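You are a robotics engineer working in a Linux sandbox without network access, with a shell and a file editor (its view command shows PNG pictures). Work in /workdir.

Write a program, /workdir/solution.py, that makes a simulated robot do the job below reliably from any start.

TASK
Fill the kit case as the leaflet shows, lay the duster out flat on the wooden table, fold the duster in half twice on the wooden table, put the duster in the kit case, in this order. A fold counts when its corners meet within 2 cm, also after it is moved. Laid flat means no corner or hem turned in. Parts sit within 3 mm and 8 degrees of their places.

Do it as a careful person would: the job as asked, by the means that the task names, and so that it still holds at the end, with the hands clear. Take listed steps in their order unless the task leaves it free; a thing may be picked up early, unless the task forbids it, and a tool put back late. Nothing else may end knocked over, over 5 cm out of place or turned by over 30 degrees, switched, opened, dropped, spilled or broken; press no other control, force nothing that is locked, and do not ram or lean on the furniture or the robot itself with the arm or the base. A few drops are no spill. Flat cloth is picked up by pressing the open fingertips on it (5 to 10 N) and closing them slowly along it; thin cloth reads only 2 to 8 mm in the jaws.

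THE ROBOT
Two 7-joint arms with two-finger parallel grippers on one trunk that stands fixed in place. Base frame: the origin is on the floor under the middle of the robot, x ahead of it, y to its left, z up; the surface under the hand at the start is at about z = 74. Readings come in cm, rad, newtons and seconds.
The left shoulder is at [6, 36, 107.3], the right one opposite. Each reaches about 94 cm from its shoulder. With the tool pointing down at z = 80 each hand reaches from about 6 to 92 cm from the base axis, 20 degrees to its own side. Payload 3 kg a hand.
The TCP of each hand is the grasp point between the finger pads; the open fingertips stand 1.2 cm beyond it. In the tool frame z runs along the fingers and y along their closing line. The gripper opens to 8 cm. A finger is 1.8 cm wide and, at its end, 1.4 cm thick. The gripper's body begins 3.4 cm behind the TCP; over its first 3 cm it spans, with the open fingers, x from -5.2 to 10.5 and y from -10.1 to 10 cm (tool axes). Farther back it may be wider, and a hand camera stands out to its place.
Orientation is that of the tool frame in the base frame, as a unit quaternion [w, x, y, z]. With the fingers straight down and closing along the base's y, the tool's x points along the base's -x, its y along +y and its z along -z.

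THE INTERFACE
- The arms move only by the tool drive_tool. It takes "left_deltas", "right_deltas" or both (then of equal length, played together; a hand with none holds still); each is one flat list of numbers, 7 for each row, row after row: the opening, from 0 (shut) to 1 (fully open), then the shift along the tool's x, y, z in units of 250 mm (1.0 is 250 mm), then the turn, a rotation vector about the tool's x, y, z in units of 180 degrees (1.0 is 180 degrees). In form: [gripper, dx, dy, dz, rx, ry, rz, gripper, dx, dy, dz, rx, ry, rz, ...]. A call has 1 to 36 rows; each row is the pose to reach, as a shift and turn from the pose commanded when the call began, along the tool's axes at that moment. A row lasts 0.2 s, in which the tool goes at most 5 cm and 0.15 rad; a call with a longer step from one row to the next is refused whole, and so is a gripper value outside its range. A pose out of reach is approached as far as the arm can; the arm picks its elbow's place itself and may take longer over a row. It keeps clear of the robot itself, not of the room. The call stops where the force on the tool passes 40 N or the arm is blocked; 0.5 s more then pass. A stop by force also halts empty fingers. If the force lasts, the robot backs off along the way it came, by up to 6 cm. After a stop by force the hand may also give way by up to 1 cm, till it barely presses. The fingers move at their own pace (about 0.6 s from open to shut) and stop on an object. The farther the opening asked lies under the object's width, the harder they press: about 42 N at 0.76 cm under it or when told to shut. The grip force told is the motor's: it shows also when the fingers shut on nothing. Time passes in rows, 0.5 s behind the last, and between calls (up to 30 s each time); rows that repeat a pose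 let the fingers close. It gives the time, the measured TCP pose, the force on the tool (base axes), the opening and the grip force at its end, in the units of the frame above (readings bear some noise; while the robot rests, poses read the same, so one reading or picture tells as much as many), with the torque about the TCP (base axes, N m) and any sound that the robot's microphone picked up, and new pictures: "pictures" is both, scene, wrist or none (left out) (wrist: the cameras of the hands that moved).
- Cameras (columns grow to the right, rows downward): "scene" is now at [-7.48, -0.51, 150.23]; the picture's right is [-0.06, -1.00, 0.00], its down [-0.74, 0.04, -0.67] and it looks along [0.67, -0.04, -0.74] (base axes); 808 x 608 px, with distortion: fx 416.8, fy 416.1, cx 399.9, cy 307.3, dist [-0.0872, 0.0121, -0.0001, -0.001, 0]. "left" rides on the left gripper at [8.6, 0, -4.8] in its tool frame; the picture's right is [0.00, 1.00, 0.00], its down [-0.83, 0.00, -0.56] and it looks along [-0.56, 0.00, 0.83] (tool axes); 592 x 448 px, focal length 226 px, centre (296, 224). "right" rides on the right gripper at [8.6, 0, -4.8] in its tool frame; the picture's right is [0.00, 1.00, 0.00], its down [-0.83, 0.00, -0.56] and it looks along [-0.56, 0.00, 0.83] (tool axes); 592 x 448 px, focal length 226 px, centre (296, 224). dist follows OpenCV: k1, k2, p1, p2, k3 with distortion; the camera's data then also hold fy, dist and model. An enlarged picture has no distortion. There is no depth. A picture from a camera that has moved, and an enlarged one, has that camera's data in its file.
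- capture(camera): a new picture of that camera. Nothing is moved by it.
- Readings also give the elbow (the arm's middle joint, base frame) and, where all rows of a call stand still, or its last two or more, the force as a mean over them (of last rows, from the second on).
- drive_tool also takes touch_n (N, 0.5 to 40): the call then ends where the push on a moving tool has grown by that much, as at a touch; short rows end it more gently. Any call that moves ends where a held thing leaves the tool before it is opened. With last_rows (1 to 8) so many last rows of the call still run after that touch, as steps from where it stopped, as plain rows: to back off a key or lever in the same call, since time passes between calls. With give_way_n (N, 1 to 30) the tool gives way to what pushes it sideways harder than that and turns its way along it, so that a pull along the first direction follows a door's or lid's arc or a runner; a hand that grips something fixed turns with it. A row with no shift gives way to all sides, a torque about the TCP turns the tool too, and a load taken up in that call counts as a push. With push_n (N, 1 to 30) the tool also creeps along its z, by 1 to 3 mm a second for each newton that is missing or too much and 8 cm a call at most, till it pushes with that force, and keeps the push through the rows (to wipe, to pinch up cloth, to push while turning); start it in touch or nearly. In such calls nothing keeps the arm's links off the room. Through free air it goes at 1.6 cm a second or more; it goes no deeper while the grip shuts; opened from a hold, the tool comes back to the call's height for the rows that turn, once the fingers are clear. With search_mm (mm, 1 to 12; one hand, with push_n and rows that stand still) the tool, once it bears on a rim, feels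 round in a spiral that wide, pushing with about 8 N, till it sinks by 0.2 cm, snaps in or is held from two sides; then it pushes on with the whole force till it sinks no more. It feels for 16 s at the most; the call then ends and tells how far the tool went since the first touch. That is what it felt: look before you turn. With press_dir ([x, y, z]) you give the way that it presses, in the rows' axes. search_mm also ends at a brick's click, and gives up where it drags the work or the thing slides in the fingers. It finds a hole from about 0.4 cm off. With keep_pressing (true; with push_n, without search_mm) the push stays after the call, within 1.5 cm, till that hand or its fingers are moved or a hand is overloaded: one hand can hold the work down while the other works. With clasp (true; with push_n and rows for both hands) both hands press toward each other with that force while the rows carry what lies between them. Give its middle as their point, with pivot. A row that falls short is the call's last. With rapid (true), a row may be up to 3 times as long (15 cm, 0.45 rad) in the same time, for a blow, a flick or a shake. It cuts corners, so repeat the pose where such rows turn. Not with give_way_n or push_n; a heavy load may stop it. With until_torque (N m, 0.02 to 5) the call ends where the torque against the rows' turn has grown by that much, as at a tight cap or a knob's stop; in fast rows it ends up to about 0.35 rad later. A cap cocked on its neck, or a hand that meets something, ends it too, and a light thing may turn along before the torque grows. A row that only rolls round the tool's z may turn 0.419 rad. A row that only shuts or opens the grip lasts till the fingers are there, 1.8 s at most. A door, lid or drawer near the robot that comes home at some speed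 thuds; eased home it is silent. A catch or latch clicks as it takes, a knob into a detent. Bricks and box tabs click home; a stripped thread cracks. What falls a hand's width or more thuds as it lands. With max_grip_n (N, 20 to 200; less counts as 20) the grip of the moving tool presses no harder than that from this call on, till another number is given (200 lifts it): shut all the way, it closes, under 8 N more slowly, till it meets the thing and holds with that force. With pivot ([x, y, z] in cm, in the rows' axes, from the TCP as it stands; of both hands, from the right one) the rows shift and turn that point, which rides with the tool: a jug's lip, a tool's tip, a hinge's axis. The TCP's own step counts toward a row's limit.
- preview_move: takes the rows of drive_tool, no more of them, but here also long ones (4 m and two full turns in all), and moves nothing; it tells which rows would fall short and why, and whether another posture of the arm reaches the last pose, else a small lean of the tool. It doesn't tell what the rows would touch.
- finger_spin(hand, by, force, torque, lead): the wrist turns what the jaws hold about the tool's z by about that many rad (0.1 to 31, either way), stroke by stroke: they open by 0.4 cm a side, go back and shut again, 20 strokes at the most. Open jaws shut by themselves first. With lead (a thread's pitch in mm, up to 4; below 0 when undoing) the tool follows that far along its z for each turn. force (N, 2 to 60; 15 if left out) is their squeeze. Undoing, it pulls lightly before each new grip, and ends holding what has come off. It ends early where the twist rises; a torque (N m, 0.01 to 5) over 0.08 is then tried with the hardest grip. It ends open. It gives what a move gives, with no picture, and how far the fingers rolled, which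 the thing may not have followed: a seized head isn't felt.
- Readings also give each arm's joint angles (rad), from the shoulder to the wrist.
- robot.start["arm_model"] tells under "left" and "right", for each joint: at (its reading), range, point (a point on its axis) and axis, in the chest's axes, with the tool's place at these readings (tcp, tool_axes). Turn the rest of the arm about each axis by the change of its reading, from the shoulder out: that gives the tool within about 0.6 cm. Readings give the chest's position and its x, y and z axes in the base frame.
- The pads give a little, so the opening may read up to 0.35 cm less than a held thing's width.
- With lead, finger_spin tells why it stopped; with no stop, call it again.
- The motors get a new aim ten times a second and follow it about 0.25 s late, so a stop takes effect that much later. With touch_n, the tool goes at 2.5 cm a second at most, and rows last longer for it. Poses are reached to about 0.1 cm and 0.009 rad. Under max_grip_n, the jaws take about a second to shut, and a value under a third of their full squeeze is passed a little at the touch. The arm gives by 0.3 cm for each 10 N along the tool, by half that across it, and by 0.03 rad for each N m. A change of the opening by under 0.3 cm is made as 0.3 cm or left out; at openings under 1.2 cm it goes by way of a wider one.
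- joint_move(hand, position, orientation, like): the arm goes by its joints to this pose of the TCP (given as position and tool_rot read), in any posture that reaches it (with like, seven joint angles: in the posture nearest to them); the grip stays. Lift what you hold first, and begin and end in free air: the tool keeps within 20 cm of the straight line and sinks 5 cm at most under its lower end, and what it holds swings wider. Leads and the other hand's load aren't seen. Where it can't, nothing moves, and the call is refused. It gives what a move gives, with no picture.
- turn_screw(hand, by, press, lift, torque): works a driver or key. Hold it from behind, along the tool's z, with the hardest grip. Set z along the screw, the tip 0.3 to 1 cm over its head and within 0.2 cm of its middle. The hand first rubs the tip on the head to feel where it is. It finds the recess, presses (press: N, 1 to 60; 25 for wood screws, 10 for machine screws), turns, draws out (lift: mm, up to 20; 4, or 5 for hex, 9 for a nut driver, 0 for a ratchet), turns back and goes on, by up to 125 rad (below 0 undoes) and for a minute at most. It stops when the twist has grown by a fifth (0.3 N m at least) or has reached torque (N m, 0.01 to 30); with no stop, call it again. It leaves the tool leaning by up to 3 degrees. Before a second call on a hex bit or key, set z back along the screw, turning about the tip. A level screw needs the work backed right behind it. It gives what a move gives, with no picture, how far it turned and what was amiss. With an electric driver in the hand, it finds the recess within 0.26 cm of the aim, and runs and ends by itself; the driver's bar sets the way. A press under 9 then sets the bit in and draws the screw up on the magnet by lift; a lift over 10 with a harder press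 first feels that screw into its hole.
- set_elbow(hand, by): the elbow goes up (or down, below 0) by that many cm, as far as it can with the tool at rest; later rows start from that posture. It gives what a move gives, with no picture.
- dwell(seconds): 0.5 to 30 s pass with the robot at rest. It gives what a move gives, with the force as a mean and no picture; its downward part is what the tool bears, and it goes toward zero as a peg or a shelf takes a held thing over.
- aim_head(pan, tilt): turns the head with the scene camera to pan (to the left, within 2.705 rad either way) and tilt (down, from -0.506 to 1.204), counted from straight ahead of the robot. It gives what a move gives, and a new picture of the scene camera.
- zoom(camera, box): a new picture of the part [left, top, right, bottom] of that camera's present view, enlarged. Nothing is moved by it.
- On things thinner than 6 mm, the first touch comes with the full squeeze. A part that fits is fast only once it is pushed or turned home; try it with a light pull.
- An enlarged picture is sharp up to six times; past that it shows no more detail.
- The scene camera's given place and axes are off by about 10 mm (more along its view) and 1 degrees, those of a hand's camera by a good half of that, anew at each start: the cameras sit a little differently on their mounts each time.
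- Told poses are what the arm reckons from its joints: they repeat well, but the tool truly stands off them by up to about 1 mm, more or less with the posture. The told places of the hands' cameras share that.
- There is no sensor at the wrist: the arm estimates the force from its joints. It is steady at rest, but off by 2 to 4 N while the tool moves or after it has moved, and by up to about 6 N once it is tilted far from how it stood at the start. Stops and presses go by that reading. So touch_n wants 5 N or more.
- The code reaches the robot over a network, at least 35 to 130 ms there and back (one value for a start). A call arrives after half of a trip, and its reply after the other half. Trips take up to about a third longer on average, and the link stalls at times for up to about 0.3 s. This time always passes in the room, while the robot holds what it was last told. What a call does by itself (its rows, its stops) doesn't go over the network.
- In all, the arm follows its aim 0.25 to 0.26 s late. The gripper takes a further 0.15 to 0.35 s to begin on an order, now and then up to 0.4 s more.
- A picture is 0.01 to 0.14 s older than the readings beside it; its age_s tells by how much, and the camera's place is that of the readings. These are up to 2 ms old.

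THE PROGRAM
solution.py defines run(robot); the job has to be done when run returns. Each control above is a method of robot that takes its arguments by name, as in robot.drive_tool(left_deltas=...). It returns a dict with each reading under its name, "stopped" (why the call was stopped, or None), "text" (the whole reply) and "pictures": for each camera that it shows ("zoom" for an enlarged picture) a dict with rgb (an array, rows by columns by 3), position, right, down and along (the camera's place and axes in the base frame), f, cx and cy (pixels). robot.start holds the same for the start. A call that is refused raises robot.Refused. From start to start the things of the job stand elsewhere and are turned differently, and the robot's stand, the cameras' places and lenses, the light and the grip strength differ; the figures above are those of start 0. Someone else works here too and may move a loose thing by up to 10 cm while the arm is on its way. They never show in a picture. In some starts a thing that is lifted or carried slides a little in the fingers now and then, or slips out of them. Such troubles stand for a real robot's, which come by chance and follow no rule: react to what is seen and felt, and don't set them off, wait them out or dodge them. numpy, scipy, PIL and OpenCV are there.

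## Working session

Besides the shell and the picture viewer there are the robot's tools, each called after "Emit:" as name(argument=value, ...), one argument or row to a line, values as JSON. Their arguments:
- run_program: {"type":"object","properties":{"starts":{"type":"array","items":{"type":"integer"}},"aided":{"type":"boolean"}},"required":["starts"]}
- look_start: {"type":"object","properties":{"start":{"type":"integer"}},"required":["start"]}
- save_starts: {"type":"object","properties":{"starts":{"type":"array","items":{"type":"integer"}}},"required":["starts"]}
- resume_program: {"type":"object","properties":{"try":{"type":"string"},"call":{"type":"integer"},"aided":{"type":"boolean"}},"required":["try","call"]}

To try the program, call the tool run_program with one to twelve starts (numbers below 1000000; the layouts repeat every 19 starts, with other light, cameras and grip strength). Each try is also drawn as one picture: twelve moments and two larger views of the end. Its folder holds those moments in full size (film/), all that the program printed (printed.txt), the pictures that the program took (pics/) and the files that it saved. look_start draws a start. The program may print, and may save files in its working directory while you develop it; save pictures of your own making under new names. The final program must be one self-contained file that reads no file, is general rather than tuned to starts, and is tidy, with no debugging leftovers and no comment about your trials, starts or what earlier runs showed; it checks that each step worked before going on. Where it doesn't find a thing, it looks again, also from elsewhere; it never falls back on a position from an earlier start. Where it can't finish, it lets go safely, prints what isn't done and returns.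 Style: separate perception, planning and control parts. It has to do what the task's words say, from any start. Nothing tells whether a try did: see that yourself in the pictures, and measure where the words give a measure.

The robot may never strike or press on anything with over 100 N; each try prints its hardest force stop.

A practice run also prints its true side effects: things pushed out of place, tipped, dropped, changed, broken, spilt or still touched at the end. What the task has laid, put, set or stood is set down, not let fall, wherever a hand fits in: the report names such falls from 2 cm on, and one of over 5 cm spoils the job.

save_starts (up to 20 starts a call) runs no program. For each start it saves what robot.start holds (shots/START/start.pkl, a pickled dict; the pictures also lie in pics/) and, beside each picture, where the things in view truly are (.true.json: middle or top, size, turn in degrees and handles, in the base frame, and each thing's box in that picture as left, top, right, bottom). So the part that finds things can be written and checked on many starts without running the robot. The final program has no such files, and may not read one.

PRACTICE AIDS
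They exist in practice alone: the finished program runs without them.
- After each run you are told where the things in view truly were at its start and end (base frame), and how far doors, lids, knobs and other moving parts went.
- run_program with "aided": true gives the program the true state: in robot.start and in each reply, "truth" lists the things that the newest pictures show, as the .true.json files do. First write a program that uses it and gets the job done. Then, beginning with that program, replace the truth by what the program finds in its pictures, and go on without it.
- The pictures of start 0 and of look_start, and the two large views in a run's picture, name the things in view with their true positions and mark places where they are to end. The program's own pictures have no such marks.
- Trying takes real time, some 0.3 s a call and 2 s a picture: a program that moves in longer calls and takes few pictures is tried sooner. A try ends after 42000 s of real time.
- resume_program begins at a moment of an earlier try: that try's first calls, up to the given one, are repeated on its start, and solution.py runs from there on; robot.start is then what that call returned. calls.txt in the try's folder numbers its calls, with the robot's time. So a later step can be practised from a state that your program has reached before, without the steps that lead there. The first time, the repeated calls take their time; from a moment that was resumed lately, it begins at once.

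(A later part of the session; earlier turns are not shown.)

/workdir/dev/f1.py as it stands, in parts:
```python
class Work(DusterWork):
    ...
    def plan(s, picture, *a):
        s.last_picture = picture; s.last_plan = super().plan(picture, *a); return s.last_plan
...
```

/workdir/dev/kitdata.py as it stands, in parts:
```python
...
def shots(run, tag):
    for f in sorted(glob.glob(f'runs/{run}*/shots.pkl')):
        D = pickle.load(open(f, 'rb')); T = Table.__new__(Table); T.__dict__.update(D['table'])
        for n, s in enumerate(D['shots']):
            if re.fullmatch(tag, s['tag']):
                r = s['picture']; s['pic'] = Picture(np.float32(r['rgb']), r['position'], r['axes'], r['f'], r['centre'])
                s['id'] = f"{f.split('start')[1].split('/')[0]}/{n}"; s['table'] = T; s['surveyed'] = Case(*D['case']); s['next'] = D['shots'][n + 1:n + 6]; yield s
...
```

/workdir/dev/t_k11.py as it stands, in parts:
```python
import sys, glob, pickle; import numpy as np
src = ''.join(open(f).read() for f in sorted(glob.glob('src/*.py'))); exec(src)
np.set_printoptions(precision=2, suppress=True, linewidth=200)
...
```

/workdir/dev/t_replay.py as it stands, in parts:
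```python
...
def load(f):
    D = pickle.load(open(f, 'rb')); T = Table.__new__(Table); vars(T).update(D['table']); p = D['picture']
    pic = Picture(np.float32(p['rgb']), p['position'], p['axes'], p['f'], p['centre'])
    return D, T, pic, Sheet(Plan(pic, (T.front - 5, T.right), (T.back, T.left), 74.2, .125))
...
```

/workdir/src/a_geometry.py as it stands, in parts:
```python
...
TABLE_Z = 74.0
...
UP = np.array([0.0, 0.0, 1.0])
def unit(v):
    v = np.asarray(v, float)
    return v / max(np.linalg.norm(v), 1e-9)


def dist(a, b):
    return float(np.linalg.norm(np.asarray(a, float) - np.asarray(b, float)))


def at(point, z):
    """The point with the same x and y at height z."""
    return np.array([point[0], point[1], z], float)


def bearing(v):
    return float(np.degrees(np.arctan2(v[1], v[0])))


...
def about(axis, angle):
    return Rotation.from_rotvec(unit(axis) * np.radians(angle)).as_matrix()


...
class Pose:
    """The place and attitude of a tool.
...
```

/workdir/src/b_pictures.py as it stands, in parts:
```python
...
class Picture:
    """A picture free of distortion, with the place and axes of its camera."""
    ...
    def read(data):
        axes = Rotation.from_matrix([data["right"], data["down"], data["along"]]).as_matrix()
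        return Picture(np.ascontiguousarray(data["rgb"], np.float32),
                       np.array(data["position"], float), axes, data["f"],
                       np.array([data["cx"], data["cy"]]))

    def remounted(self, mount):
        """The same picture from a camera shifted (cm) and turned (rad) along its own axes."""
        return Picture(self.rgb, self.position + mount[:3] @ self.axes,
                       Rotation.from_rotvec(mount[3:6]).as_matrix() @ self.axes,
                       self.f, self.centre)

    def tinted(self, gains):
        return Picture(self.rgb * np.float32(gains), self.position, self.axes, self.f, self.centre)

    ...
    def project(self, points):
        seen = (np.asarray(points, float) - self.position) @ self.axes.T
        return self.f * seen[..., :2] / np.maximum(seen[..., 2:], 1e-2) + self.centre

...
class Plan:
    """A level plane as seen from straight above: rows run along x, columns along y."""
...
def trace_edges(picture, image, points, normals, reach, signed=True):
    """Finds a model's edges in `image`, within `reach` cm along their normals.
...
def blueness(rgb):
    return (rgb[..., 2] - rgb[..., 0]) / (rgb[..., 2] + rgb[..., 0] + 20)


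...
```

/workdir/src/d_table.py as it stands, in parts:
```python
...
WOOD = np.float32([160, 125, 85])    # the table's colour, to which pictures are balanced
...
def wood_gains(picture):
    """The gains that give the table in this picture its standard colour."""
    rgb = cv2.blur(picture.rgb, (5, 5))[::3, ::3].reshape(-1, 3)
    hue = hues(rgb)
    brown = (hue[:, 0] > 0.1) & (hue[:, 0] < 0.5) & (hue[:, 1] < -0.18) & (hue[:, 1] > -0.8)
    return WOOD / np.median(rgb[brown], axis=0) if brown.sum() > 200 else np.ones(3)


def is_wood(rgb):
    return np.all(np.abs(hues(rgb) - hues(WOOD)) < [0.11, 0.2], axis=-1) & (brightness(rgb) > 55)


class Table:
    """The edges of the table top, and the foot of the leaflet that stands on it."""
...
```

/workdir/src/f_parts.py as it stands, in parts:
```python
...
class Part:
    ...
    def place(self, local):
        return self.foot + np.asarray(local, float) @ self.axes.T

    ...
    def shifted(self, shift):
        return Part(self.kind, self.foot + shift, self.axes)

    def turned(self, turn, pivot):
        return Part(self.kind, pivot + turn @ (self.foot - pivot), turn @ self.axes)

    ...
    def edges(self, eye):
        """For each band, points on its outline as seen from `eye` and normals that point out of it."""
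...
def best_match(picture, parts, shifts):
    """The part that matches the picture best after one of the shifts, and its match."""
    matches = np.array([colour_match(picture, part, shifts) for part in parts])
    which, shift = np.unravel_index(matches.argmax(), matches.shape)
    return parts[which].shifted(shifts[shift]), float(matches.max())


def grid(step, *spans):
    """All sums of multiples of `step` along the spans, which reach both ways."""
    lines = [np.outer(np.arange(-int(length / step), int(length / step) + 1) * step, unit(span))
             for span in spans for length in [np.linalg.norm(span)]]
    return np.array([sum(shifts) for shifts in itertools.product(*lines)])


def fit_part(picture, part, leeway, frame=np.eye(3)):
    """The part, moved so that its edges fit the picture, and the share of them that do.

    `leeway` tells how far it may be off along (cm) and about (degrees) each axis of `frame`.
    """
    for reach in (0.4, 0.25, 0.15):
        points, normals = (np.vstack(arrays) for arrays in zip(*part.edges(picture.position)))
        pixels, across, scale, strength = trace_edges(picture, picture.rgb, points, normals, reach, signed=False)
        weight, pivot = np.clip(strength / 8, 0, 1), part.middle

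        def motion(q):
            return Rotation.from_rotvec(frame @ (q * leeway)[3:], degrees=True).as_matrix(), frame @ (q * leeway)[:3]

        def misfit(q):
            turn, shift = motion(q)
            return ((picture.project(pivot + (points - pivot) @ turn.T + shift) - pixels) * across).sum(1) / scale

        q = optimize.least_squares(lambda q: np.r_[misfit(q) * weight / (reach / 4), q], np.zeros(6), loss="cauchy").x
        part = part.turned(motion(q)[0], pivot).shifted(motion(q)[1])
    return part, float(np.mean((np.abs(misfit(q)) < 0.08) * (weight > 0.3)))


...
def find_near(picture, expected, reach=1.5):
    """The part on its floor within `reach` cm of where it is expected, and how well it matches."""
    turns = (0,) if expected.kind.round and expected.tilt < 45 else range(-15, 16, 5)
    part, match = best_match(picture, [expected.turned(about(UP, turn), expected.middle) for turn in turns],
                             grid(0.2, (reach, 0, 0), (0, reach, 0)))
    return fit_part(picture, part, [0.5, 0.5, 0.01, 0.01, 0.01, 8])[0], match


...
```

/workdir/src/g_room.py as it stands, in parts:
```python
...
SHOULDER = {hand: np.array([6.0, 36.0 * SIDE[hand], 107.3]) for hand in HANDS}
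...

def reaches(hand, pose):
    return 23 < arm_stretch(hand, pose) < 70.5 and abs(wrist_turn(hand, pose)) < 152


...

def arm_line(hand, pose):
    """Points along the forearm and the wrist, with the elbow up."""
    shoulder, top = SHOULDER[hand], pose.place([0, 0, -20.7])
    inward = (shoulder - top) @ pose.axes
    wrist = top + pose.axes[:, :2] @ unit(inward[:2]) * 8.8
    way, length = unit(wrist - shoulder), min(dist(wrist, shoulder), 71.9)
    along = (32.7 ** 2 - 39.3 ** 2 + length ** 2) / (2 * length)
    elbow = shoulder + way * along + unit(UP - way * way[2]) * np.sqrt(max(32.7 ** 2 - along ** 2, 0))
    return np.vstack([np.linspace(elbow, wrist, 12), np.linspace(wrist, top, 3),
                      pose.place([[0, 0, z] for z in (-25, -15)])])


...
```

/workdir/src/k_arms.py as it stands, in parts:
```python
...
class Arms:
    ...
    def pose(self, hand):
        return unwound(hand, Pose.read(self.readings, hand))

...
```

```bash
cd /workdir && cat src/b_pictures.py src/d_table.py; ls runs/050_start119/pics | head -12; python3 - <<'EOF'
import pickle,glob
TY=[-6.5,-16.5,-11.5,-1.5,-11.5,-21.5,-1.5,-6.5,-1.5,-6.5,-6.5,-11.5,-11.5,-21.5,-1.5,-6.5,-1.5,-16.5,-1.5]
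TX=[70,70,65,75,65,65,75,80,65,75,70,70,65,65,75,60,75,60,75]
for f in sorted(glob.glob('runs/0[45][90]_start*/shots.pkl')):
    s=int(f.split('start')[1].split('/')[0]); D=pickle.load(open(f,'rb'))
    if isinstance(D,dict) and 'table' in D: t=D['table']; print(s, s%19, round(t['right']-(TY[s%19]-57),2), round(t['front']-(TX[s%19]-35),2), round(t['left']-(TY[s%19]+57),2), round(D['case'][1]-t['right'],2))
EOF
```

```text
# =====================================================================================
# Perception
# =====================================================================================

class Picture:
    """A picture free of distortion, with the place and axes of its camera."""

    def __init__(self, rgb, position, axes, f, centre):
        self.rgb, self.position, self.axes, self.f, self.centre = rgb, position, axes, f, centre

    @staticmethod
    def read(data):
        axes = Rotation.from_matrix([data["right"], data["down"], data["along"]]).as_matrix()
        return Picture(np.ascontiguousarray(data["rgb"], np.float32),
                       np.array(data["position"], float), axes, data["f"],
                       np.array([data["cx"], data["cy"]]))

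    def remounted(self, mount):
        """The same picture from a camera shifted (cm) and turned (rad) along its own axes."""
        return Picture(self.rgb, self.position + mount[:3] @ self.axes,
                       Rotation.from_rotvec(mount[3:6]).as_matrix() @ self.axes,
                       self.f, self.centre)

    def tinted(self, gains):
        return Picture(self.rgb * np.float32(gains), self.position, self.axes, self.f, self.centre)

    def above_fingers(self):
        """The part of a hand's whole picture that its fingers leave free."""
        return Picture(self.rgb[:int(0.645 * len(self.rgb))], self.position, self.axes, self.f, self.centre)

    @property
    def size(self):
        return np.array(self.rgb.shape[1::-1])

    def project(self, points):
        seen = (np.asarray(points, float) - self.position) @ self.axes.T
        return self.f * seen[..., :2] / np.maximum(seen[..., 2:], 1e-2) + self.centre

    def rays(self, pixels):
        flat = (np.asarray(pixels, float) - self.centre) / self.f
        return np.concatenate([flat, np.ones_like(flat[..., :1])], -1) @ self.axes

    def on_level(self, pixels, z):
        rays = self.rays(pixels)
        return self.position + rays * (z - self.position[2]) / np.minimum(rays[..., 2:], -1e-6)

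    def shows(self, pixels, margin=1.0):
        return np.all((pixels > margin) & (pixels < self.size - margin), axis=-1)

    def sample(self, pixels, image=None):
        where = np.float32(pixels - 0.5)
        return cv2.remap(self.rgb if image is None else image, where[..., 0], where[..., 1],
                         cv2.INTER_LINEAR)

    def box_round(self, points, margin=6):
        pixels = self.project(points)
        low = np.clip(pixels.min(0) - margin, 0, self.size - 16)
        high = np.clip(pixels.max(0) + margin, low + 16, self.size)
        return [int(v) for v in (*low, *high)]


class Plan:
    """A level plane as seen from straight above: rows run along x, columns along y."""

    def __init__(self, picture, low, high, z, cell):
        self.low, self.cell = np.array(low, float), cell
        x, y = np.meshgrid(np.arange(low[0], high[0], cell), np.arange(low[1], high[1], cell),
                           indexing="ij")
        self.places = np.stack([x, y], -1)
        pixels = picture.project(np.stack([x, y, np.full_like(x, z)], -1))
        self.seen = picture.shows(pixels)
        self.rgb = picture.sample(pixels)


def trace_edges(picture, image, points, normals, reach, signed=True):
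    """Finds a model's edges in `image`, within `reach` cm along their normals.

    With `signed`, only steps that rise along the normal count. Returns for each point the
    pixel of the edge, the direction across it, the pixels per cm and the step's strength.
    """
    start = picture.project(points)
    along = (picture.project(points + normals * 0.01) - start) / 0.01
    scale = np.linalg.norm(along, axis=1)
    offsets = np.linspace(-reach, reach, 41)
    pixels = start[:, None] + along[:, None] * offsets[None, :, None]
    profile = picture.sample(pixels, image).reshape(len(points), len(offsets), -1)
    blur = np.clip(0.7 / (np.median(scale) * (offsets[1] - offsets[0])), 0.7, 6)
    slope = ndimage.gaussian_filter1d(profile, blur, axis=1, order=1, mode="nearest") * blur
    slope = np.maximum(slope[..., 0], 0) if signed else np.linalg.norm(slope, axis=2)
    best = np.argmax(slope * (1 - 0.4 * (offsets / reach) ** 2), axis=1).clip(1, len(offsets) - 2)
    before, peak, after = (slope[np.arange(len(points)), best + k] for k in (-1, 0, 1))
    between = np.clip(0.5 * (after - before) / np.maximum(2 * peak - before - after, 1e-6), -1, 1)
    found = offsets[best] + between * (offsets[1] - offsets[0])
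    strength = peak * picture.shows(pixels).all(1) * (np.abs(found) < 0.9 * reach)
    return start + along * found[:, None], along / scale[:, None], scale, strength


def brightness(rgb):
    return rgb.mean(-1)


def blueness(rgb):
    return (rgb[..., 2] - rgb[..., 0]) / (rgb[..., 2] + rgb[..., 0] + 20)


def largest_patch(mask, weight=None):
    labels, count = ndimage.label(mask)
    if count == 0:
        return mask
    sizes = ndimage.sum(mask if weight is None else weight, labels, np.arange(1, count + 1))
    return labels == 1 + np.argmax(sizes)


LEAFLET_WIDTH, LEAFLET_HEIGHT, LEAFLET_DEPTH, LEAFLET_LEAN = 42.0, 26.5, 19.5, 27.0
WOOD = np.float32([160, 125, 85])    # the table's colour, to which pictures are balanced


def hues(rgb):
    """Colour without brightness."""
    return np.log((rgb[..., [0, 2]] + 4) / (rgb[..., [1]] + 4))


def wood_gains(picture):
    """The gains that give the table in this picture its standard colour."""
    rgb = cv2.blur(picture.rgb, (5, 5))[::3, ::3].reshape(-1, 3)
    hue = hues(rgb)
    brown = (hue[:, 0] > 0.1) & (hue[:, 0] < 0.5) & (hue[:, 1] < -0.18) & (hue[:, 1] > -0.8)
    return WOOD / np.median(rgb[brown], axis=0) if brown.sum() > 200 else np.ones(3)


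def is_wood(rgb):
    return np.all(np.abs(hues(rgb) - hues(WOOD)) < [0.11, 0.2], axis=-1) & (brightness(rgb) > 55)


class Table:
    """The edges of the table top, and the foot of the leaflet that stands on it."""

    def __init__(self, pictures):
        plans = [Plan(picture, (10, -100), (130, 80), TABLE_Z, 0.3) for picture in pictures]
        wood = np.any([is_wood(plan.rgb) & plan.seen for plan in plans], axis=0)
        wood = ndimage.binary_opening(wood, iterations=3)
        wood &= largest_patch(ndimage.binary_dilation(wood, iterations=10))
        places = plans[0].places
        rows, columns = (np.flatnonzero(wood.sum(axis) > 40) for axis in (1, 0))
        self.found = len(rows) > 100 and len(columns) > 300
        if not self.found:
            return
        self.front = places[int(np.percentile(wood[:, columns].argmax(0), 60)), 0, 0]
        self.back = places[rows[-1], 0, 0]
        self.right, self.left = places[0, columns[[0, -1]], 1]
        paper = sum(plan.seen * (brightness(plan.rgb) > 135) * (np.abs(hues(plan.rgb)[..., 1]) < 0.17)
                    for plan in plans) / np.maximum(sum(plan.seen * 1.0 for plan in plans), 1)
        self.leaflet, match = self.match_leaflet(plans[0], paper * self.holds(places, 1.0))
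        self.found = match > 0.3

    def holds(self, points, margin=0.0):
        low, high = np.array([self.front, self.right]), np.array([self.back, self.left])
        return np.all((points[..., :2] > low + margin) & (points[..., :2] < high - margin), axis=-1)

    @staticmethod
    def match_leaflet(plan, paper):
        """The right and left end of the straight edge at which the paper begins, and the match."""
        best = (0.0, None)
        x, y = np.meshgrid(*[np.arange(-24, 24.1, plan.cell)] * 2, indexing="ij")
        for slant in np.arange(-30, 31, 1.5):
            back = heading(slant)
            behind, along = x * back[0] + y * back[1], np.abs(y * back[0] - x * back[1])
            strip = (behind > 0) & (behind < 2) & (along < LEAFLET_WIDTH / 2)
            before = (behind < 0) & (behind > -2) & (along < LEAFLET_WIDTH / 2)
            kernel = np.float32(strip / strip.sum() - before / before.sum())
            scores = cv2.filter2D(np.float32(paper), -1, kernel, borderType=cv2.BORDER_CONSTANT)
            if scores.max() > best[0]:
                middle = plan.places[np.unravel_index(scores.argmax(), scores.shape)] - 0.5 * back
                best = (scores.max(), middle + np.outer([-0.5, 0.5], perp(back)) * LEAFLET_WIDTH)
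        return best[1], best[0]

    def hidden(self, eye, places, z):
        """Whether the leaflet, or the table under it, is what is seen from `eye` toward places at height z."""
        right, left = self.leaflet
        back = -perp(unit(left - right))
        corners = [at(end + back * depth, TABLE_Z + up) for end in (right, left) for depth, up in (
            (0, 0), (LEAFLET_DEPTH, 0), (LEAFLET_HEIGHT * np.tan(np.radians(LEAFLET_LEAN)), LEAFLET_HEIGHT))]
        shadow = [(eye + (corner - eye) * (eye[2] - z) / max(eye[2] - corner[2], 1.0))[:2] for corner in corners]
        faces = spatial.ConvexHull(shadow).equations
        return np.all(places @ faces[:, :2].T + faces[:, 2] < 0, axis=-1)

    def clear_to(self, right, left):
        """How far back the table is bare of the leaflet between these two values of y."""
        foot = np.linspace(*self.leaflet, 43)
        return min([self.back, *foot[(foot[:, 1] > right) & (foot[:, 1] < left), 0]])
000_left.json
000_left.png
000_right.json
000_right.png
000_scene.json
000_scene.png
003_right.json
003_right.png
008_left.json
008_left.png
009_right.json
009_right.png
1 1 0.5 0.2 -0.1 29.11
10 10 0.1 0.2 -0.2 29.34
14 14 0.2 0.0 -0.4 29.24
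15 15 0.4 0.0 -0.2 29.15
16 16 -0.1 0.3 -0.1 29.73
18 18 0.5 0.3 0.2 28.93
2 2 0.3 0.1 0.3 29.2
3 3 -0.1 0.0 -0.1 29.6
5 5 0.4 0.1 0.1 29.12
6 6 0.2 0.0 -0.1 29.26
7 7 0.1 0.1 0.1 29.32
9 9 0.4 0.0 0.1 29.22
114 0 -0.2 -0.1 0.1 29.15
115 1 0.2 0.2 -0.1 29.04
116 2 -0.0 0.1 -0.0 29.44
117 3 0.5 0.0 0.2 29.01
118 4 -0.0 0.1 -0.0 29.39
119 5 2.5 0.1 -0.2 26.93
120 6 0.2 0.0 -0.1 29.16
121 7 0.1 0.1 0.1 28.97
123 9 0.1 0.0 -0.2 29.23
127 13 0.1 0.1 -0.2 29.21
129 15 0.1 0.3 -0.2 28.94
132 18 0.2 0.0 -0.4 29.0
```

```bash
cd /workdir && cat > dev/t_tab2.py <<'EOF'
import sys, glob, pickle, json; import numpy as np
src = ''.join(open(f).read() for f in sorted(glob.glob('src/*.py'))); exec(src)
def load(f):
    d = json.load(open(f[:-4] + '.json')); d['rgb'] = cv2.imread(f)[..., ::-1]; return Picture.read(d)
run = sys.argv[1]; D = pickle.load(open(run + '/shots.pkl', 'rb'))
fs = sorted(glob.glob(run + '/pics/0[01]*_*t.png')); print(fs[:8])
l = [f for f in fs if 'left' in f][1]; r = [f for f in fs if 'right' in f][2]
ims = []
for f, h in ((r, 'right'), (l, 'left')):
    p = load(f).remounted(D['mount'][h]); p = p.tinted(wood_gains(p)); plan = Plan(p, (10, -100), (130, 80), TABLE_Z, 0.3)
    im = np.clip(plan.rgb, 0, 255).astype(np.uint8); w = (is_wood(plan.rgb) & plan.seen)
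    ims.append(np.hstack([im[::-1, ::-1][:, 300:], np.repeat(w[::-1, ::-1, None][:, 300:] * 255, 3, 2).astype(np.uint8)]))
cv2.imwrite('v/a.png', np.hstack(ims)[..., ::-1])
EOF
python3 dev/t_tab2.py runs/050_start119
```

```text
['runs/050_start119/pics/000_left.png', 'runs/050_start119/pics/000_right.png', 'runs/050_start119/pics/003_right.png', 'runs/050_start119/pics/008_left.png', 'runs/050_start119/pics/009_right.png', 'runs/050_start119/pics/015_right.png', 'runs/050_start119/pics/019_right.png']
```

View /workdir/v/a.png

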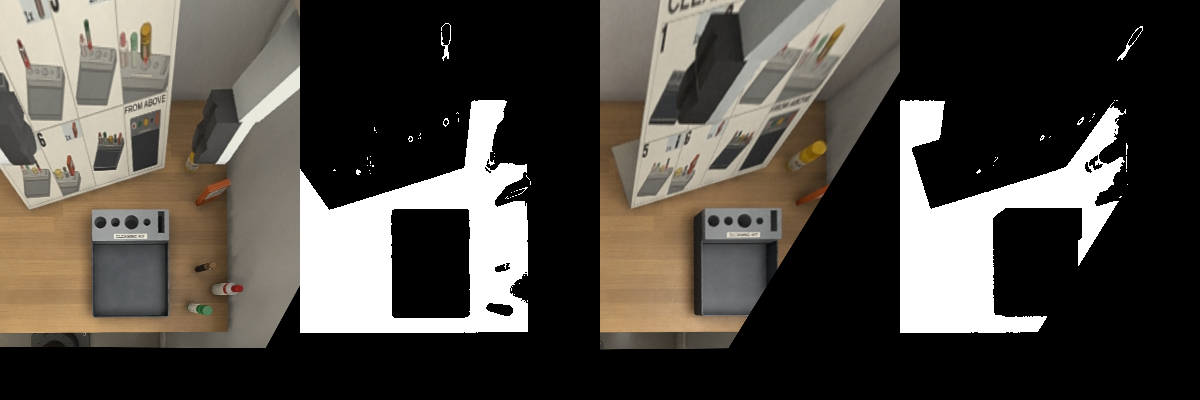

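```bash
cd /workdir && python3 - <<'EOF'
s = open('src/d_table.py').read()
s = s.replace('''        self.right, self.left = places[0, columns[[0, -1]], 1]
''', '''        self.left = places[0, columns[-1], 1]
        brown = np.min([blueness(plan.rgb) * plan.seen for plan in plans], axis=0)[wood[:, columns[0] + 5]]
        shaded = np.percentile(brown[:, :columns[0] + 5], 35, axis=0) < 0.65 * blueness(WOOD)
        self.right = places[0, np.flatnonzero(~shaded)[-1] + 1, 1]
''')
open('src/d_table.py', 'w').write(s)
EOF
cat > dev/t_tab3.py <<'EOF'
import sys, glob, pickle, json; import numpy as np
src = ''.join(open(f).read() for f in sorted(glob.glob('src/*.py'))); exec(src)
TY=[-6.5,-16.5,-11.5,-1.5,-11.5,-21.5,-1.5,-6.5,-1.5,-6.5,-6.5,-11.5,-11.5,-21.5,-1.5,-6.5,-1.5,-16.5,-1.5]
def load(f):
    d = json.load(open(f[:-4] + '.json')); d['rgb'] = cv2.imread(f)[..., ::-1]; return Picture.read(d)
out = []
for run in sorted(glob.glob('runs/0[45][90]_start*')):
    if not glob.glob(run + '/shots.pkl'): continue
    D = pickle.load(open(run + '/shots.pkl', 'rb')); s = int(run.split('start')[1])
    fs = sorted(glob.glob(run + '/pics/0[01]*_*t.png')); l = [f for f in fs if 'left' in f]; r = [f for f in fs if 'right' in f]
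    ps = [load(l[1]).remounted(D['mount']['left']).tinted(wood_gains(load(l[1]))), load(r[2]).remounted(D['mount']['right']).tinted(wood_gains(load(r[1])))]
    T = Table(ps); out.append((s, round(D['table']['right'] - (TY[s % 19] - 57), 1), round(T.right - (TY[s % 19] - 57), 1)))
print([(a, float(b), float(c)) for a, b, c in out])
EOF
python3 dev/t_tab3.py
```

```text
[(1, 0.5, 0.5), (10, 0.1, 0.4), (14, 0.2, 0.2), (15, 0.4, 0.4), (16, -0.1, 0.2), (18, 0.5, 0.2), (2, 0.3, 0.3), (3, -0.1, 0.2), (5, 0.4, 0.4), (6, 0.2, 0.5), (7, 0.1, 0.1), (9, 0.4, 0.4), (114, -0.2, 0.1), (115, 0.2, 0.2), (116, -0.0, 0.3), (117, 0.5, 0.5), (118, -0.0, 0.3), (119, 2.5, 0.4), (120, 0.2, 0.2), (121, 0.1, 0.1), (123, 0.1, 0.1), (127, 0.1, 0.4), (129, 0.1, 0.4), (132, 0.2, 0.2)]
```

```bash
cd /workdir && python3 - <<'EOF'
def sub(path, a, b):
    s = open(path).read(); assert s.count(a) == 1, (path, a, s.count(a)); open(path, 'w').write(s.replace(a, b))
sub('src/d_table.py', '''        brown = np.min([blueness(plan.rgb) * plan.seen for plan in plans], axis=0)[wood[:, columns[0] + 5]]
        shaded = np.percentile(brown[:, :columns[0] + 5], 35, axis=0) < 0.65 * blueness(WOOD)
        self.right = places[0, np.flatnonzero(~shaded)[-1] + 1, 1]
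''', '''        inside = columns[0] + 5      # the wood goes on into the wall's shade, where only its tint tells it
        tint = np.min([blueness(plan.rgb) * plan.seen for plan in plans], axis=0)[wood[:, inside], :inside]
        wall = np.percentile(tint, 35, axis=0) > 0.65 * blueness(WOOD)
        self.right = places[0, np.flatnonzero(wall).max(initial=0), 1] + plans[0].cell / 2
''')
sub('src/f_parts.py', '''    turns = (0,) if expected.kind.round and expected.tilt < 45 else range(-15, 16, 5)
    part, match = best_match(picture, [expected.turned(about(UP, turn), expected.middle) for turn in turns],
                             grid(0.2, (reach, 0, 0), (0, reach, 0)))
    return fit_part(picture, part, [0.5, 0.5, 0.01, 0.01, 0.01, 8])[0], match
''', '''    turn = 0 if expected.kind.round and expected.tilt < 45 else 15
    parts = [expected.turned(about(UP, angle), expected.middle) for angle in range(-turn, turn + 1, 5)]
    part, match = best_match(picture, parts, grid(0.2, (reach, 0, 0), (0, reach, 0)))
    return fit_part(picture, part, turn / 2), match
''')
sub('src/f_parts.py', '''def fit_part(picture, part, leeway, frame=np.eye(3)):
    """The part, moved so that its edges fit the picture, and the share of them that do.

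    `leeway` tells how far it may be off along (cm) and about (degrees) each axis of `frame`.
    """
    for reach in (0.4, 0.25, 0.15):
        points, normals = (np.vstack(arrays) for arrays in zip(*part.edges(picture.position)))
        pixels, across, scale, strength = trace_edges(picture, picture.rgb, points, normals, reach, signed=False)
        weight, pivot = np.clip(strength / 8, 0, 1), part.middle

        def motion(q):
            return Rotation.from_rotvec(frame @ (q * leeway)[3:], degrees=True).as_matrix(), frame @ (q * leeway)[:3]

        def misfit(q):
            turn, shift = motion(q)
            return ((picture.project(pivot + (points - pivot) @ turn.T + shift) - pixels) * across).sum(1) / scale

        q = optimize.least_squares(lambda q: np.r_[misfit(q) * weight / (reach / 4), q], np.zeros(6), loss="cauchy").x
        part = part.turned(motion(q)[0], pivot).shifted(motion(q)[1])
    return part, float(np.mean((np.abs(misfit(q)) < 0.08) * (weight > 0.3)))
''', '''def fit_part(picture, part, turn):
    """The part, slid on its floor and turned by about `turn` degrees at most, so that its edges fit the picture."""
    for reach in (0.4, 0.25, 0.15):
        points, normals = (np.vstack(arrays) for arrays in zip(*part.edges(picture.position)))
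        pixels, across, scale, strength = trace_edges(picture, picture.rgb, points, normals, reach, signed=False)
        local = (points - part.foot) @ part.axes

        def moved(q):
            return part.turned(about(UP, q[2] * turn), part.middle).shifted(at(q / 2, 0))

        def misfit(q):
            off = ((picture.project(moved(q).place(local)) - pixels) * across).sum(1) / scale
            return np.r_[off * np.clip(strength / 8, 0, 1) / (reach / 4), q]

        part = moved(optimize.least_squares(misfit, np.zeros(3), loss="cauchy").x)
    return part
''')
sub('src/g_room.py', '''def arm_line(hand, pose):
    """Points along the forearm and the wrist, with the elbow up."""
    shoulder, top = SHOULDER[hand], pose.place([0, 0, -20.7])
    inward = (shoulder - top) @ pose.axes
    wrist = top + pose.axes[:, :2] @ unit(inward[:2]) * 8.8
    way, length = unit(wrist - shoulder), min(dist(wrist, shoulder), 71.9)
    along = (32.7 ** 2 - 39.3 ** 2 + length ** 2) / (2 * length)
    elbow = shoulder + way * along + unit(UP - way * way[2]) * np.sqrt(max(32.7 ** 2 - along ** 2, 0))
    return np.vstack([np.linspace(elbow, wrist, 12), np.linspace(wrist, top, 3),
                      pose.place([[0, 0, z] for z in (-25, -15)])])
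''', '''def arm_line(hand, pose):
    """Points along the forearm and the wrist."""
    elbow, wrist, top = arm_joints(hand, pose)
    return np.vstack([np.linspace(elbow, wrist, 12), np.linspace(wrist, top, 3),
                      pose.place([[0, 0, z] for z in (-25, -15)])])
''')
sub('src/g_room.py', '''def reaches(hand, pose):''', '''def arm_joints(hand, pose):
    """The places of the elbow when it is up, of the wrist, and of the top of the hand."""
    shoulder, top = SHOULDER[hand], pose.place([0, 0, -20.7])
    inward = (shoulder - top) @ pose.axes
    wrist = top + pose.axes[:, :2] @ unit(inward[:2]) * 8.8
    way, length = unit(wrist - shoulder), min(dist(wrist, shoulder), 71.9)
    along = (32.7 ** 2 - 39.3 ** 2 + length ** 2) / (2 * length)
    elbow = shoulder + way * along + unit(UP - way * way[2]) * np.sqrt(max(32.7 ** 2 - along ** 2, 0))
    return elbow, wrist, top


def wrist_bend(hand, pose):
    """How much steeper than the forearm the fingers point. Near 0 the wrist locks and the arm moves roughly."""
    elbow, wrist, top = arm_joints(hand, pose)
    outward = at(unit((top - SHOULDER[hand])[:2]), 0)
    forearm, fingers = (bearing([-way[2], way @ outward]) for way in (wrist - elbow, pose.axes[:, 2]))
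    return forearm - fingers - 12.1


def reaches(hand, pose):''')
EOF
cat >> dev/t_q6.py <<'EOF'
print()
for x in (30, 35, 40, 45, 50, 55, 60): print(x, [round(wrist_bend('right', Pose((x, -36, 75.3), 0, pitch))) for pitch in (-30, -20, -10, 0, 10, 20, 30)], [round(wrist_bend('right', Pose((x, -36, z)))) for z in (80, 85, 90, 95, 100)])
print(wrist_bend('left', Pose((66.51, .75, 101.78), 0)), wrist_bend('right', Pose((38.69, -61.42, 79.96), -81, -15)))
EOF
python3 dev/t_q6.py | tail -8; cat src/h_plan_duster.py
```

```text
30 [-80, -59, -36, -15, 4, 19, 33] [0, 18, 36, 52, 63]
35 [-68, -47, -27, -8, 9, 24, 38] [4, 17, 31, 44, 55]
40 [-57, -38, -19, -1, 15, 29, 43] [8, 18, 30, 41, 51]
45 [-49, -30, -13, 4, 20, 34, 48] [12, 21, 30, 40, 49]
50 [-41, -24, -7, 9, 25, 39, 53] [16, 24, 32, 40, 49]
55 [-34, -18, -1, 15, 30, 45, 59] [20, 27, 34, 42, 49]
60 [-28, -12, 4, 20, 35, 50, 65] [25, 31, 37, 44, 51]
65.77465742955982 -3.0941736696756905


PINCH_Z = TABLE_Z + FINGERTIP + 0.2
HALF_FOLD = DUSTER_SIDE / 2


def cheapest(choices):
    """The things of (cost, thing) pairs, the cheapest first."""
    return [thing for _, thing in sorted(choices, key=lambda choice: choice[0])]


class Pinch:
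    """Where open fingertips close on the cloth: pressed on it, or with no `push`, from either side of it."""

    def __init__(self, site, yaw, pitch, opening, push=7.0):
        tips = Pose((0, 0, 0), yaw, pitch).place([0, 0, FINGERTIP])
        self.pose = resting(Pose(at(site, 0) - tips, yaw, pitch), opening, TABLE_Z + 0.15)
        self.opening, self.push = opening, push

    def fingertips(self):
        """The corners of the two fingertips' ends."""
        half = self.opening / 2
        return self.pose.place([[[x, side * y, FINGERTIP] for x in (-0.9, 0.9) for y in (half, half + 1.4)]
                                for side in (-1, 1)])


def poses_of(pinches):
    return {hand: pinch.pose for hand, pinch in pinches.items()}


class Pair:
    """Two hands that hold the duster between them, and move as one."""

    def __init__(self, step):
        across = (step["left"].position - step["right"].position)[:2]
        self.middle = (step["left"].position + step["right"].position)[:2] / 2
        self.span = float(np.linalg.norm(across))
        self.turn = wrap(bearing(across) - 90)
        self.angles = {hand: unwound(hand, step[hand]).angles - [self.turn, 0, 0] for hand in HANDS}

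    def eased(self, share, lean):
        """The pair with its hands turned along the held edge by a share, and leaning toward the robot."""
        pair = copy.copy(self)
        pair.angles = {hand: np.array([yaw - share * wrap(yaw, 180), -lean * np.sign(heading(yaw)[0]), 0])
                       for hand, (yaw, _, _) in self.angles.items()}
        return pair

    def step(self, middle, z, span=None, turn=0.0):
        half = heading(90 + turn) * (self.span if span is None else span) / 2
        return {hand: leaned_into_reach(hand, Pose(at(middle + SIDE[hand] * half, z),
                                                   *self.angles[hand] + [turn, 0, 0]))
                for hand in HANDS}

    def can_turn(self, middle, turn=0.0):
        """Whether both wrists get to this turn without unwinding."""
        return all(abs(self.angles[hand][0] + turn - WRIST_MIDDLE[hand]
                       - bearing(pose.position - SHOULDER[hand])) < 150
                   for hand, pose in self.step(middle, 100, None, turn).items())

    def swing(self, middle, low, high, turn=0.0):
        """Steps that lift the duster straight up to `low`, then carry and turn it on the way up."""
        return [self.step(self.middle + (middle - self.middle) * share, low + (high - low) * share ** 0.7,
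                          None, self.turn + (turn - self.turn) * share) for share in np.linspace(0, 1, 6)]


def landed(step):
    """The step with the hands so low that their fingers can just open."""
    return {hand: resting(pose, 7.0, TABLE_Z + 0.45) for hand, pose in step.items()}


class Spread:
    """A plan to hold the duster up taut by two tips, and to draw it down on the table.

    Its lower edge lands at x = `first`, and the hands end at x = `last`.
    """

    def __init__(self, pinches, pair, lane, first, last, drop):
        self.pinches, self.pair, self.lane, self.first, self.last = pinches, pair, lane, first, last
        self.way = np.sign(last - first)
        self.touch_z = PINCH_Z + drop
        self.hang = np.array([min(first, last) + (12 if self.way > 0 else 20), lane])

    def lift(self):
        return Pair(poses_of(self.pinches)).swing(self.hang, 90, self.touch_z + 2.5)

    def stretched(self):
        pair = Pair(poses_of(self.pinches))
        return pair.step(self.hang, self.touch_z + 2.5, min(pair.span + 14, 44))

    def lay(self, span):
        first, last, way, z = self.first, self.last, self.way, self.touch_z
        slope = np.linspace((first + way * 3.5, z - 2), (last - way * 1.5, PINCH_Z + 1.5), 4)
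        steps = [self.pair.step((x, self.lane + max(span - 31, 0) / 2), height, span)
                 for x, height in ((first, z + 2.5), (first + way * 0.5, z), *slope, (last, PINCH_Z))]
        return steps[:-1] + [landed(steps[-1])]


class Fold:
    """A plan to lift the duster by its middle line, and to lay it down doubled round `centre`.

    The hanging halves are drawn in over the table's front edge, which brushes both backward.
    Where they bend on to the table, the layers shift against each other; so the hands lean
    forward, and bend them as much the other way.
    """
    LEAN = 72

    def __init__(self, pinches, front, centre, stretch, parting):
        self.pinches, self.front, self.centre = pinches, front, centre
        self.parting = parting       # how far the fingers open as they push the crease over
        self.pair = Pair(poses_of(pinches))
        self.pair.span += stretch
        self.gathered = max(pinch.opening for pinch in pinches.values()) / 2

    def leaning(self, x, z):
        """A step in which the hands lean as far as the table and their reach let them."""
        upright = self.pair.step(np.array([x, self.centre[1]]), z)
        for lean in range(self.LEAN, -1, -3):
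            step = {hand: pose.turned([0, 1, 0], lean) for hand, pose in upright.items()}
            if all(clearance([], pose, 0.0) > 0.8 and arm_stretch(hand, pose) < 70 for hand, pose in step.items()):
                break
        return step

    def lift(self):
        z = PINCH_Z + HALF_FOLD - self.gathered + 3.2
        return self.pair.swing(np.array([self.front + 5, self.centre[1]]), z, z) + [
            self.leaning(self.front + x, z) for x in (2, -0.5)]

    def lay(self):
        z = PINCH_Z + HALF_FOLD - self.gathered - 3.5
        end = self.centre + [HALF_FOLD / 2 - self.gathered + 0.7, 0]
        places = [(self.front - 0.5, z), (self.front + 4, z),
                  *np.linspace((self.front + 9, z), (end[0], PINCH_Z + 0.9), 6)[:-1]]
        return [self.leaning(*place) for place in places] + [landed(self.pair.step(end, PINCH_Z))]


def hems(sheet):
    """(cost, tip, tip) of the stretches of the outline that may be hems, counter-clockwise."""
    ends = [sheet.tip_at(tip.index + way * int(run / OUTLINE_STEP - 3))
            for tip in sheet.tips if tip.crisp for way, run in zip((-1, 1), tip.runs)]
    ends = [end for end in ends if dist(end.place, sheet.tip_near(end.place).place) > 4]
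    found = []
    for a, b in itertools.permutations(sheet.tips + ends, 2):
        length, count = dist(a.place, b.place), (b.index - a.index) % len(sheet.outline)
        crisp = a.crisp + b.crisp
        if (DUSTER_SIDE - (14 if crisp else 7) < length < DUSTER_SIDE + 2.5
                and count * OUTLINE_STEP < 1.4 * length):
            blunt = sum(np.clip(tip.angle - 95, 0, 45) + max(75 - tip.angle, 0) / 2 for tip in (a, b))
            found.append((abs(length - DUSTER_SIDE) * (0.5 if crisp else 1) + blunt / 12 - 6 * crisp
                          + sheet.bulge(sheet.stretch(a.index, count)), a, b))
    return found


def likely_corners(sheet):
    """The tips: first those that stand out like the duster's own corners and lie near the robot."""
    return cheapest((max(tip.angle, 90) - 40 * tip.crisp - 4 * np.clip(min(tip.runs), 10, 20)
                     - 2 * dist(tip.place, sheet.middle) + tip.place[0], tip) for tip in sheet.tips)


def kite_flank(sheet, head):
    """The point on the side of the trailing end, after the duster was dragged by `head`."""
    spokes = sheet.outline - head.place
    reach = np.linalg.norm(spokes, axis=1)
    aside = np.abs(spokes @ perp(unit(spokes[reach.argmax()])))
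    return sheet.tip_at(int(np.where(reach > min(DUSTER_SIDE, reach.max() - 3), aside, -1).argmax()))


class DusterPlanner:
    """Works out where the hands take the duster, and where they lay it down."""

    def __init__(self, table, case):
        self.table, self.case = table, case
        self.obstacles = fixtures(table) + case_solids(case) + [
            Solid.box(case.place([ROW_X, 0], TABLE_Z), [3.0, 10.0, 10.0], about(UP, case.yaw))]
        self.case_side = case.place([CASE_HALF, CASE_HALF * [-1, 1]])[:, 1].max()
        self.lane = max(self.case_side + 20, 0.0)
        self.refused = []            # (hand, pose) of pinches that the arms couldn't get to

    def allows(self, pinches):
        """Whether the hands fit at these pinches, with their fingertips on the table."""
        step = poses_of(pinches)
        if any(hand in step and dist(step[hand].position, pose.position) < 2
               and dist(step[hand].axes, pose.axes) < 0.15 for hand, pose in self.refused):
            return False
        return (all(self.table.holds(pinch.fingertips(), -0.3).all()
                    and is_free(self.obstacles, {hand: pinch.pose}, pinch.opening)
                    for hand, pinch in pinches.items())
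                and (len(step) < 2 or min(arms_gap({hand: pose.raised_to(z) for hand, pose in step.items()})
                                          for z in (PINCH_Z, 90)) > 0.6))

    def pinches(self, hand, sheet, tip):
        """(cost, pinch) of the ways to take a tip: best across it, else along one of its edges."""
        half = np.radians(tip.angle / 2)
        depth = np.clip(3.3 / np.tan(half) - 0.9, 1.4, 4.0)
        ways = [(abs(skew) / 12, skew, depth, 0.55 * np.sign(skew) * np.sin(2 * half)) for skew in (0, -15, 15)]
        if tip.angle < 125:
            along = 2.8 + 1.4 / np.tan(2 * half)
            ways += [(4.0, side * (90 - tip.angle / 2), along * np.cos(half) + 1.4 * np.sin(half),
                      side * (along * np.sin(half) - 1.4 * np.cos(half))) for side in (-1, 1)]
        choices = []
        for (cost, skew, inside, aside), flip in itertools.product(ways, (0, 180)):
            site = tip.place + tip.inward * inside - perp(tip.inward) * aside
            tries = ((more + abs(pitch) / 12, Pinch(site + tip.inward * more, bearing(tip.inward) + skew + flip,
                                                    pitch, 5.0))
                     for more in (0, 1, 2, 3.5, 5) for pitch in (0, -12, 12, -24, 24))
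            choices += itertools.islice(((cost + more + (wrist_turn(hand, pinch.pose) / 120) ** 2, pinch)
                                         for more, pinch in tries if self.allows({hand: pinch})), 1)
        for _, pinch in choices:
            if max(sheet.depth(corners).max() for corners in pinch.fingertips()) < 0.1:
                pinch.push = 0.0
        return choices

    def drag(self, hand):
        """Steps that hang the duster from one hand and draw it out along the table, to the left."""
        x, y = self.table.front + 16, np.clip(self.case_side + 10, -16, self.table.left - 52)
        places = ((x, y, 123), (x, y + 3, 118), (x, y + 24, 94), (x, y + 45, PINCH_Z + 1))
        if hand == "right":
            places = ((x, self.lane - 5, 100), (x, self.lane + 10, PINCH_Z + 2))
        return [{hand: leaned_into_reach(hand, Pose(place, WRIST_MIDDLE[hand]))} for place in places]

    def spread(self, sheet, a, b, is_hem):
        """The best plan to spread the duster from two tips, or None.

        A hem is laid with the same face up if that can be done, since turning it over twists its corners.
        """
        rated = []
        for behind, tips in ((False, (a, b)), (True, (b, a))):
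            turn = wrap(bearing(tips[0].place - tips[1].place) - 90)
            choices = (self.pinches(hand, sheet, tip) if abs(turn) < 115 else [] for hand, tip in zip(HANDS, tips))
            for (first, left), (second, right) in itertools.product(*choices):
                askew = sum(abs(wrap(pinch.pose.yaw - turn)) for pinch in (left, right))
                rated.append((first + second + (turn / 70) ** 2 + askew / 120 + 3 * (behind and is_hem),
                              ({"left": left, "right": right}, behind and is_hem)))
        middle, across = (self.table.front + 14, self.lane + 4), perp(unit(b.place - a.place))
        options = list(itertools.islice(
            ((pinches, away) for pinches, away in cheapest(rated)
             if Pair(poses_of(pinches)).can_turn(middle) and self.allows(pinches)), 10))
        plans = (self.fit_spread(pinches, away, abs((Pair(poses_of(pinches)).middle - a.place) @ across))
                 for pinches, away in options + [(pinches, False) for pinches, away in options[:3] if away])
        return next(filter(None, plans), None)

    def fit_spread(self, pinches, away, inset):
        """The plan that lays the duster between the table's edge and the leaflet, or None."""
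        pair, front, inset = Pair(poses_of(pinches)), self.table.front, np.clip(inset, 1.2, 3.0)
        for ease, lane in itertools.product(((0, 0), (0.5, 0), (1, 0), (1, 12), (1, 22)),
                                            self.lane + np.array([0, 4, 8])):
            back = self.table.clear_to(lane - 19, lane + 19) - 0.7
            margin = np.clip(back - front - DUSTER_SIDE - 0.5, 1.7, 3.5)
            first, last = min(back, front + 42), front + margin + inset
            if away:
                first, last = front - 4, front + margin + DUSTER_SIDE - inset
            plan = Spread(pinches, pair.eased(*ease), lane, first, last, DUSTER_SIDE - inset)
            steps = plan.lay(DUSTER_SIDE - 2.5)
            if all(plan.pair.can_turn(np.array([x, lane])) and is_free(self.obstacles, step, 7.0)
                   for x, step in ((last, steps[-1]), (first, steps[0]))):
                return plan
        return None

    def fit_fold(self, pinches, centre, half_width, stretch, parting):
        """The plan that lays the doubled duster round `centre`, if it and the hands have room there."""
        plan = Fold(pinches, self.table.front, centre, stretch, parting)
        if (centre[1] - half_width > self.case_side + 1.5 and plan.pair.can_turn(centre)
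                and all(is_free(self.obstacles, step, 3.0) for step in plan.lift()[-3:] + plan.lay())):
            return plan
        return None

    def first_fold(self, corners):
        """The plan for the flat duster with these corners, or None."""
        right, left = (corners[0] + corners[3]) / 2, (corners[1] + corners[2]) / 2
        across = unit(left - right)
        pinches = {hand: Pinch(end - SIDE[hand] * across * 1.3, bearing(-SIDE[hand] * across), 0, 5.5)
                   for hand, end in (("left", left), ("right", right))}
        for x, y in itertools.product((14, 12.5, 16), (4, 7, 10, 1, 13)) if self.allows(pinches) else ():
            centre = np.array([self.table.front + x, self.lane + y])
            if all(self.second_fold(centre + [HALF_FOLD / 2 + off, 0.8], centre - [HALF_FOLD / 2 - off, 0])
                   for off in (-1, 1)):
                plan = self.fit_fold(pinches, centre, HALF_FOLD, 0.0, 3.0)
                if plan:
                    return plan
        return None

    def second_fold(self, crease, hem):
        """The plan for the strip, from the middles of its crease and of its hems, or None.

        The hands lean outward, so that their fingertips bite with an edge and gather both layers.
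        """
        inward = unit(crease - hem)
        for lean in (18, 14, 10):
            pinches = {"left": Pinch(hem + inward * 1.7, bearing(inward), -18, FULL_OPENING, 10.0),
                       "right": Pinch(crease - inward * 1.55, bearing(-inward), -lean, 6.8, 10.0)}
            for x, y in itertools.product((15, 13.5), (2, 5, -1, 8)) if self.allows(pinches) else ():
                centre = np.array([self.table.front + x, self.lane + y])
                plan = self.fit_fold(pinches, centre, HALF_FOLD / 2 + 3, 0.8, FULL_OPENING)
                if plan:
                    return plan
        return None

    def stack_pinch(self, square):
        """The right hand's pinch from either side of the folded duster's four corners, or None."""
        corners = square.quadrilateral()
        inward = unit(corners[0] - corners[2])
        along, across = square.outline @ inward, square.outline @ perp(inward)
        for depth in along.min() + np.arange(3.8, 2.0, -0.05):
            tip = across[along < depth]
            if np.ptp(tip) < FULL_OPENING - 0.5:
                break
        site = inward * (depth - 0.9) + perp(inward) * (tip.min() + tip.max()) / 2
        pinch = Pinch(site, bearing(inward), 0, FULL_OPENING, 0.0)
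        return pinch if self.allows({"right": pinch}) else None

    def stow(self, pinch):
        """Steps that hang the folded duster from its corners, and steps that lay it along the tray's diagonal.

        The hand leans toward the cloth as far as this hangs down, so that it doesn't work loose.
        """
        start, inward = pinch.pose, at(heading(pinch.pose.yaw), 0)
        lift = [Pose(start.position + inward * along + UP * up, start.yaw, pitch)
                for along, up, pitch in ((2, 6, 25), (7, 14, 45), (14, 25, 50))]
        middle, yaw = self.case.place(TRAY_MIDDLE, TRAY_Z), self.case.yaw + 45
        lay = [Pose(middle - at(heading(yaw), 0) * along + UP * up, yaw, pitch) for along, up, pitch in (
            (-8.5, 26, 50), (-8.5, 21, 50), (-3, 16, 45), (3.3, 9.5, 30), (9.1, 3, 10), (9.1, 1.5, 3))]
        return [[{"right": leaned_into_reach("right", pose)} for pose in poses] for poses in (lift + lay[:1], lay[1:])]
```

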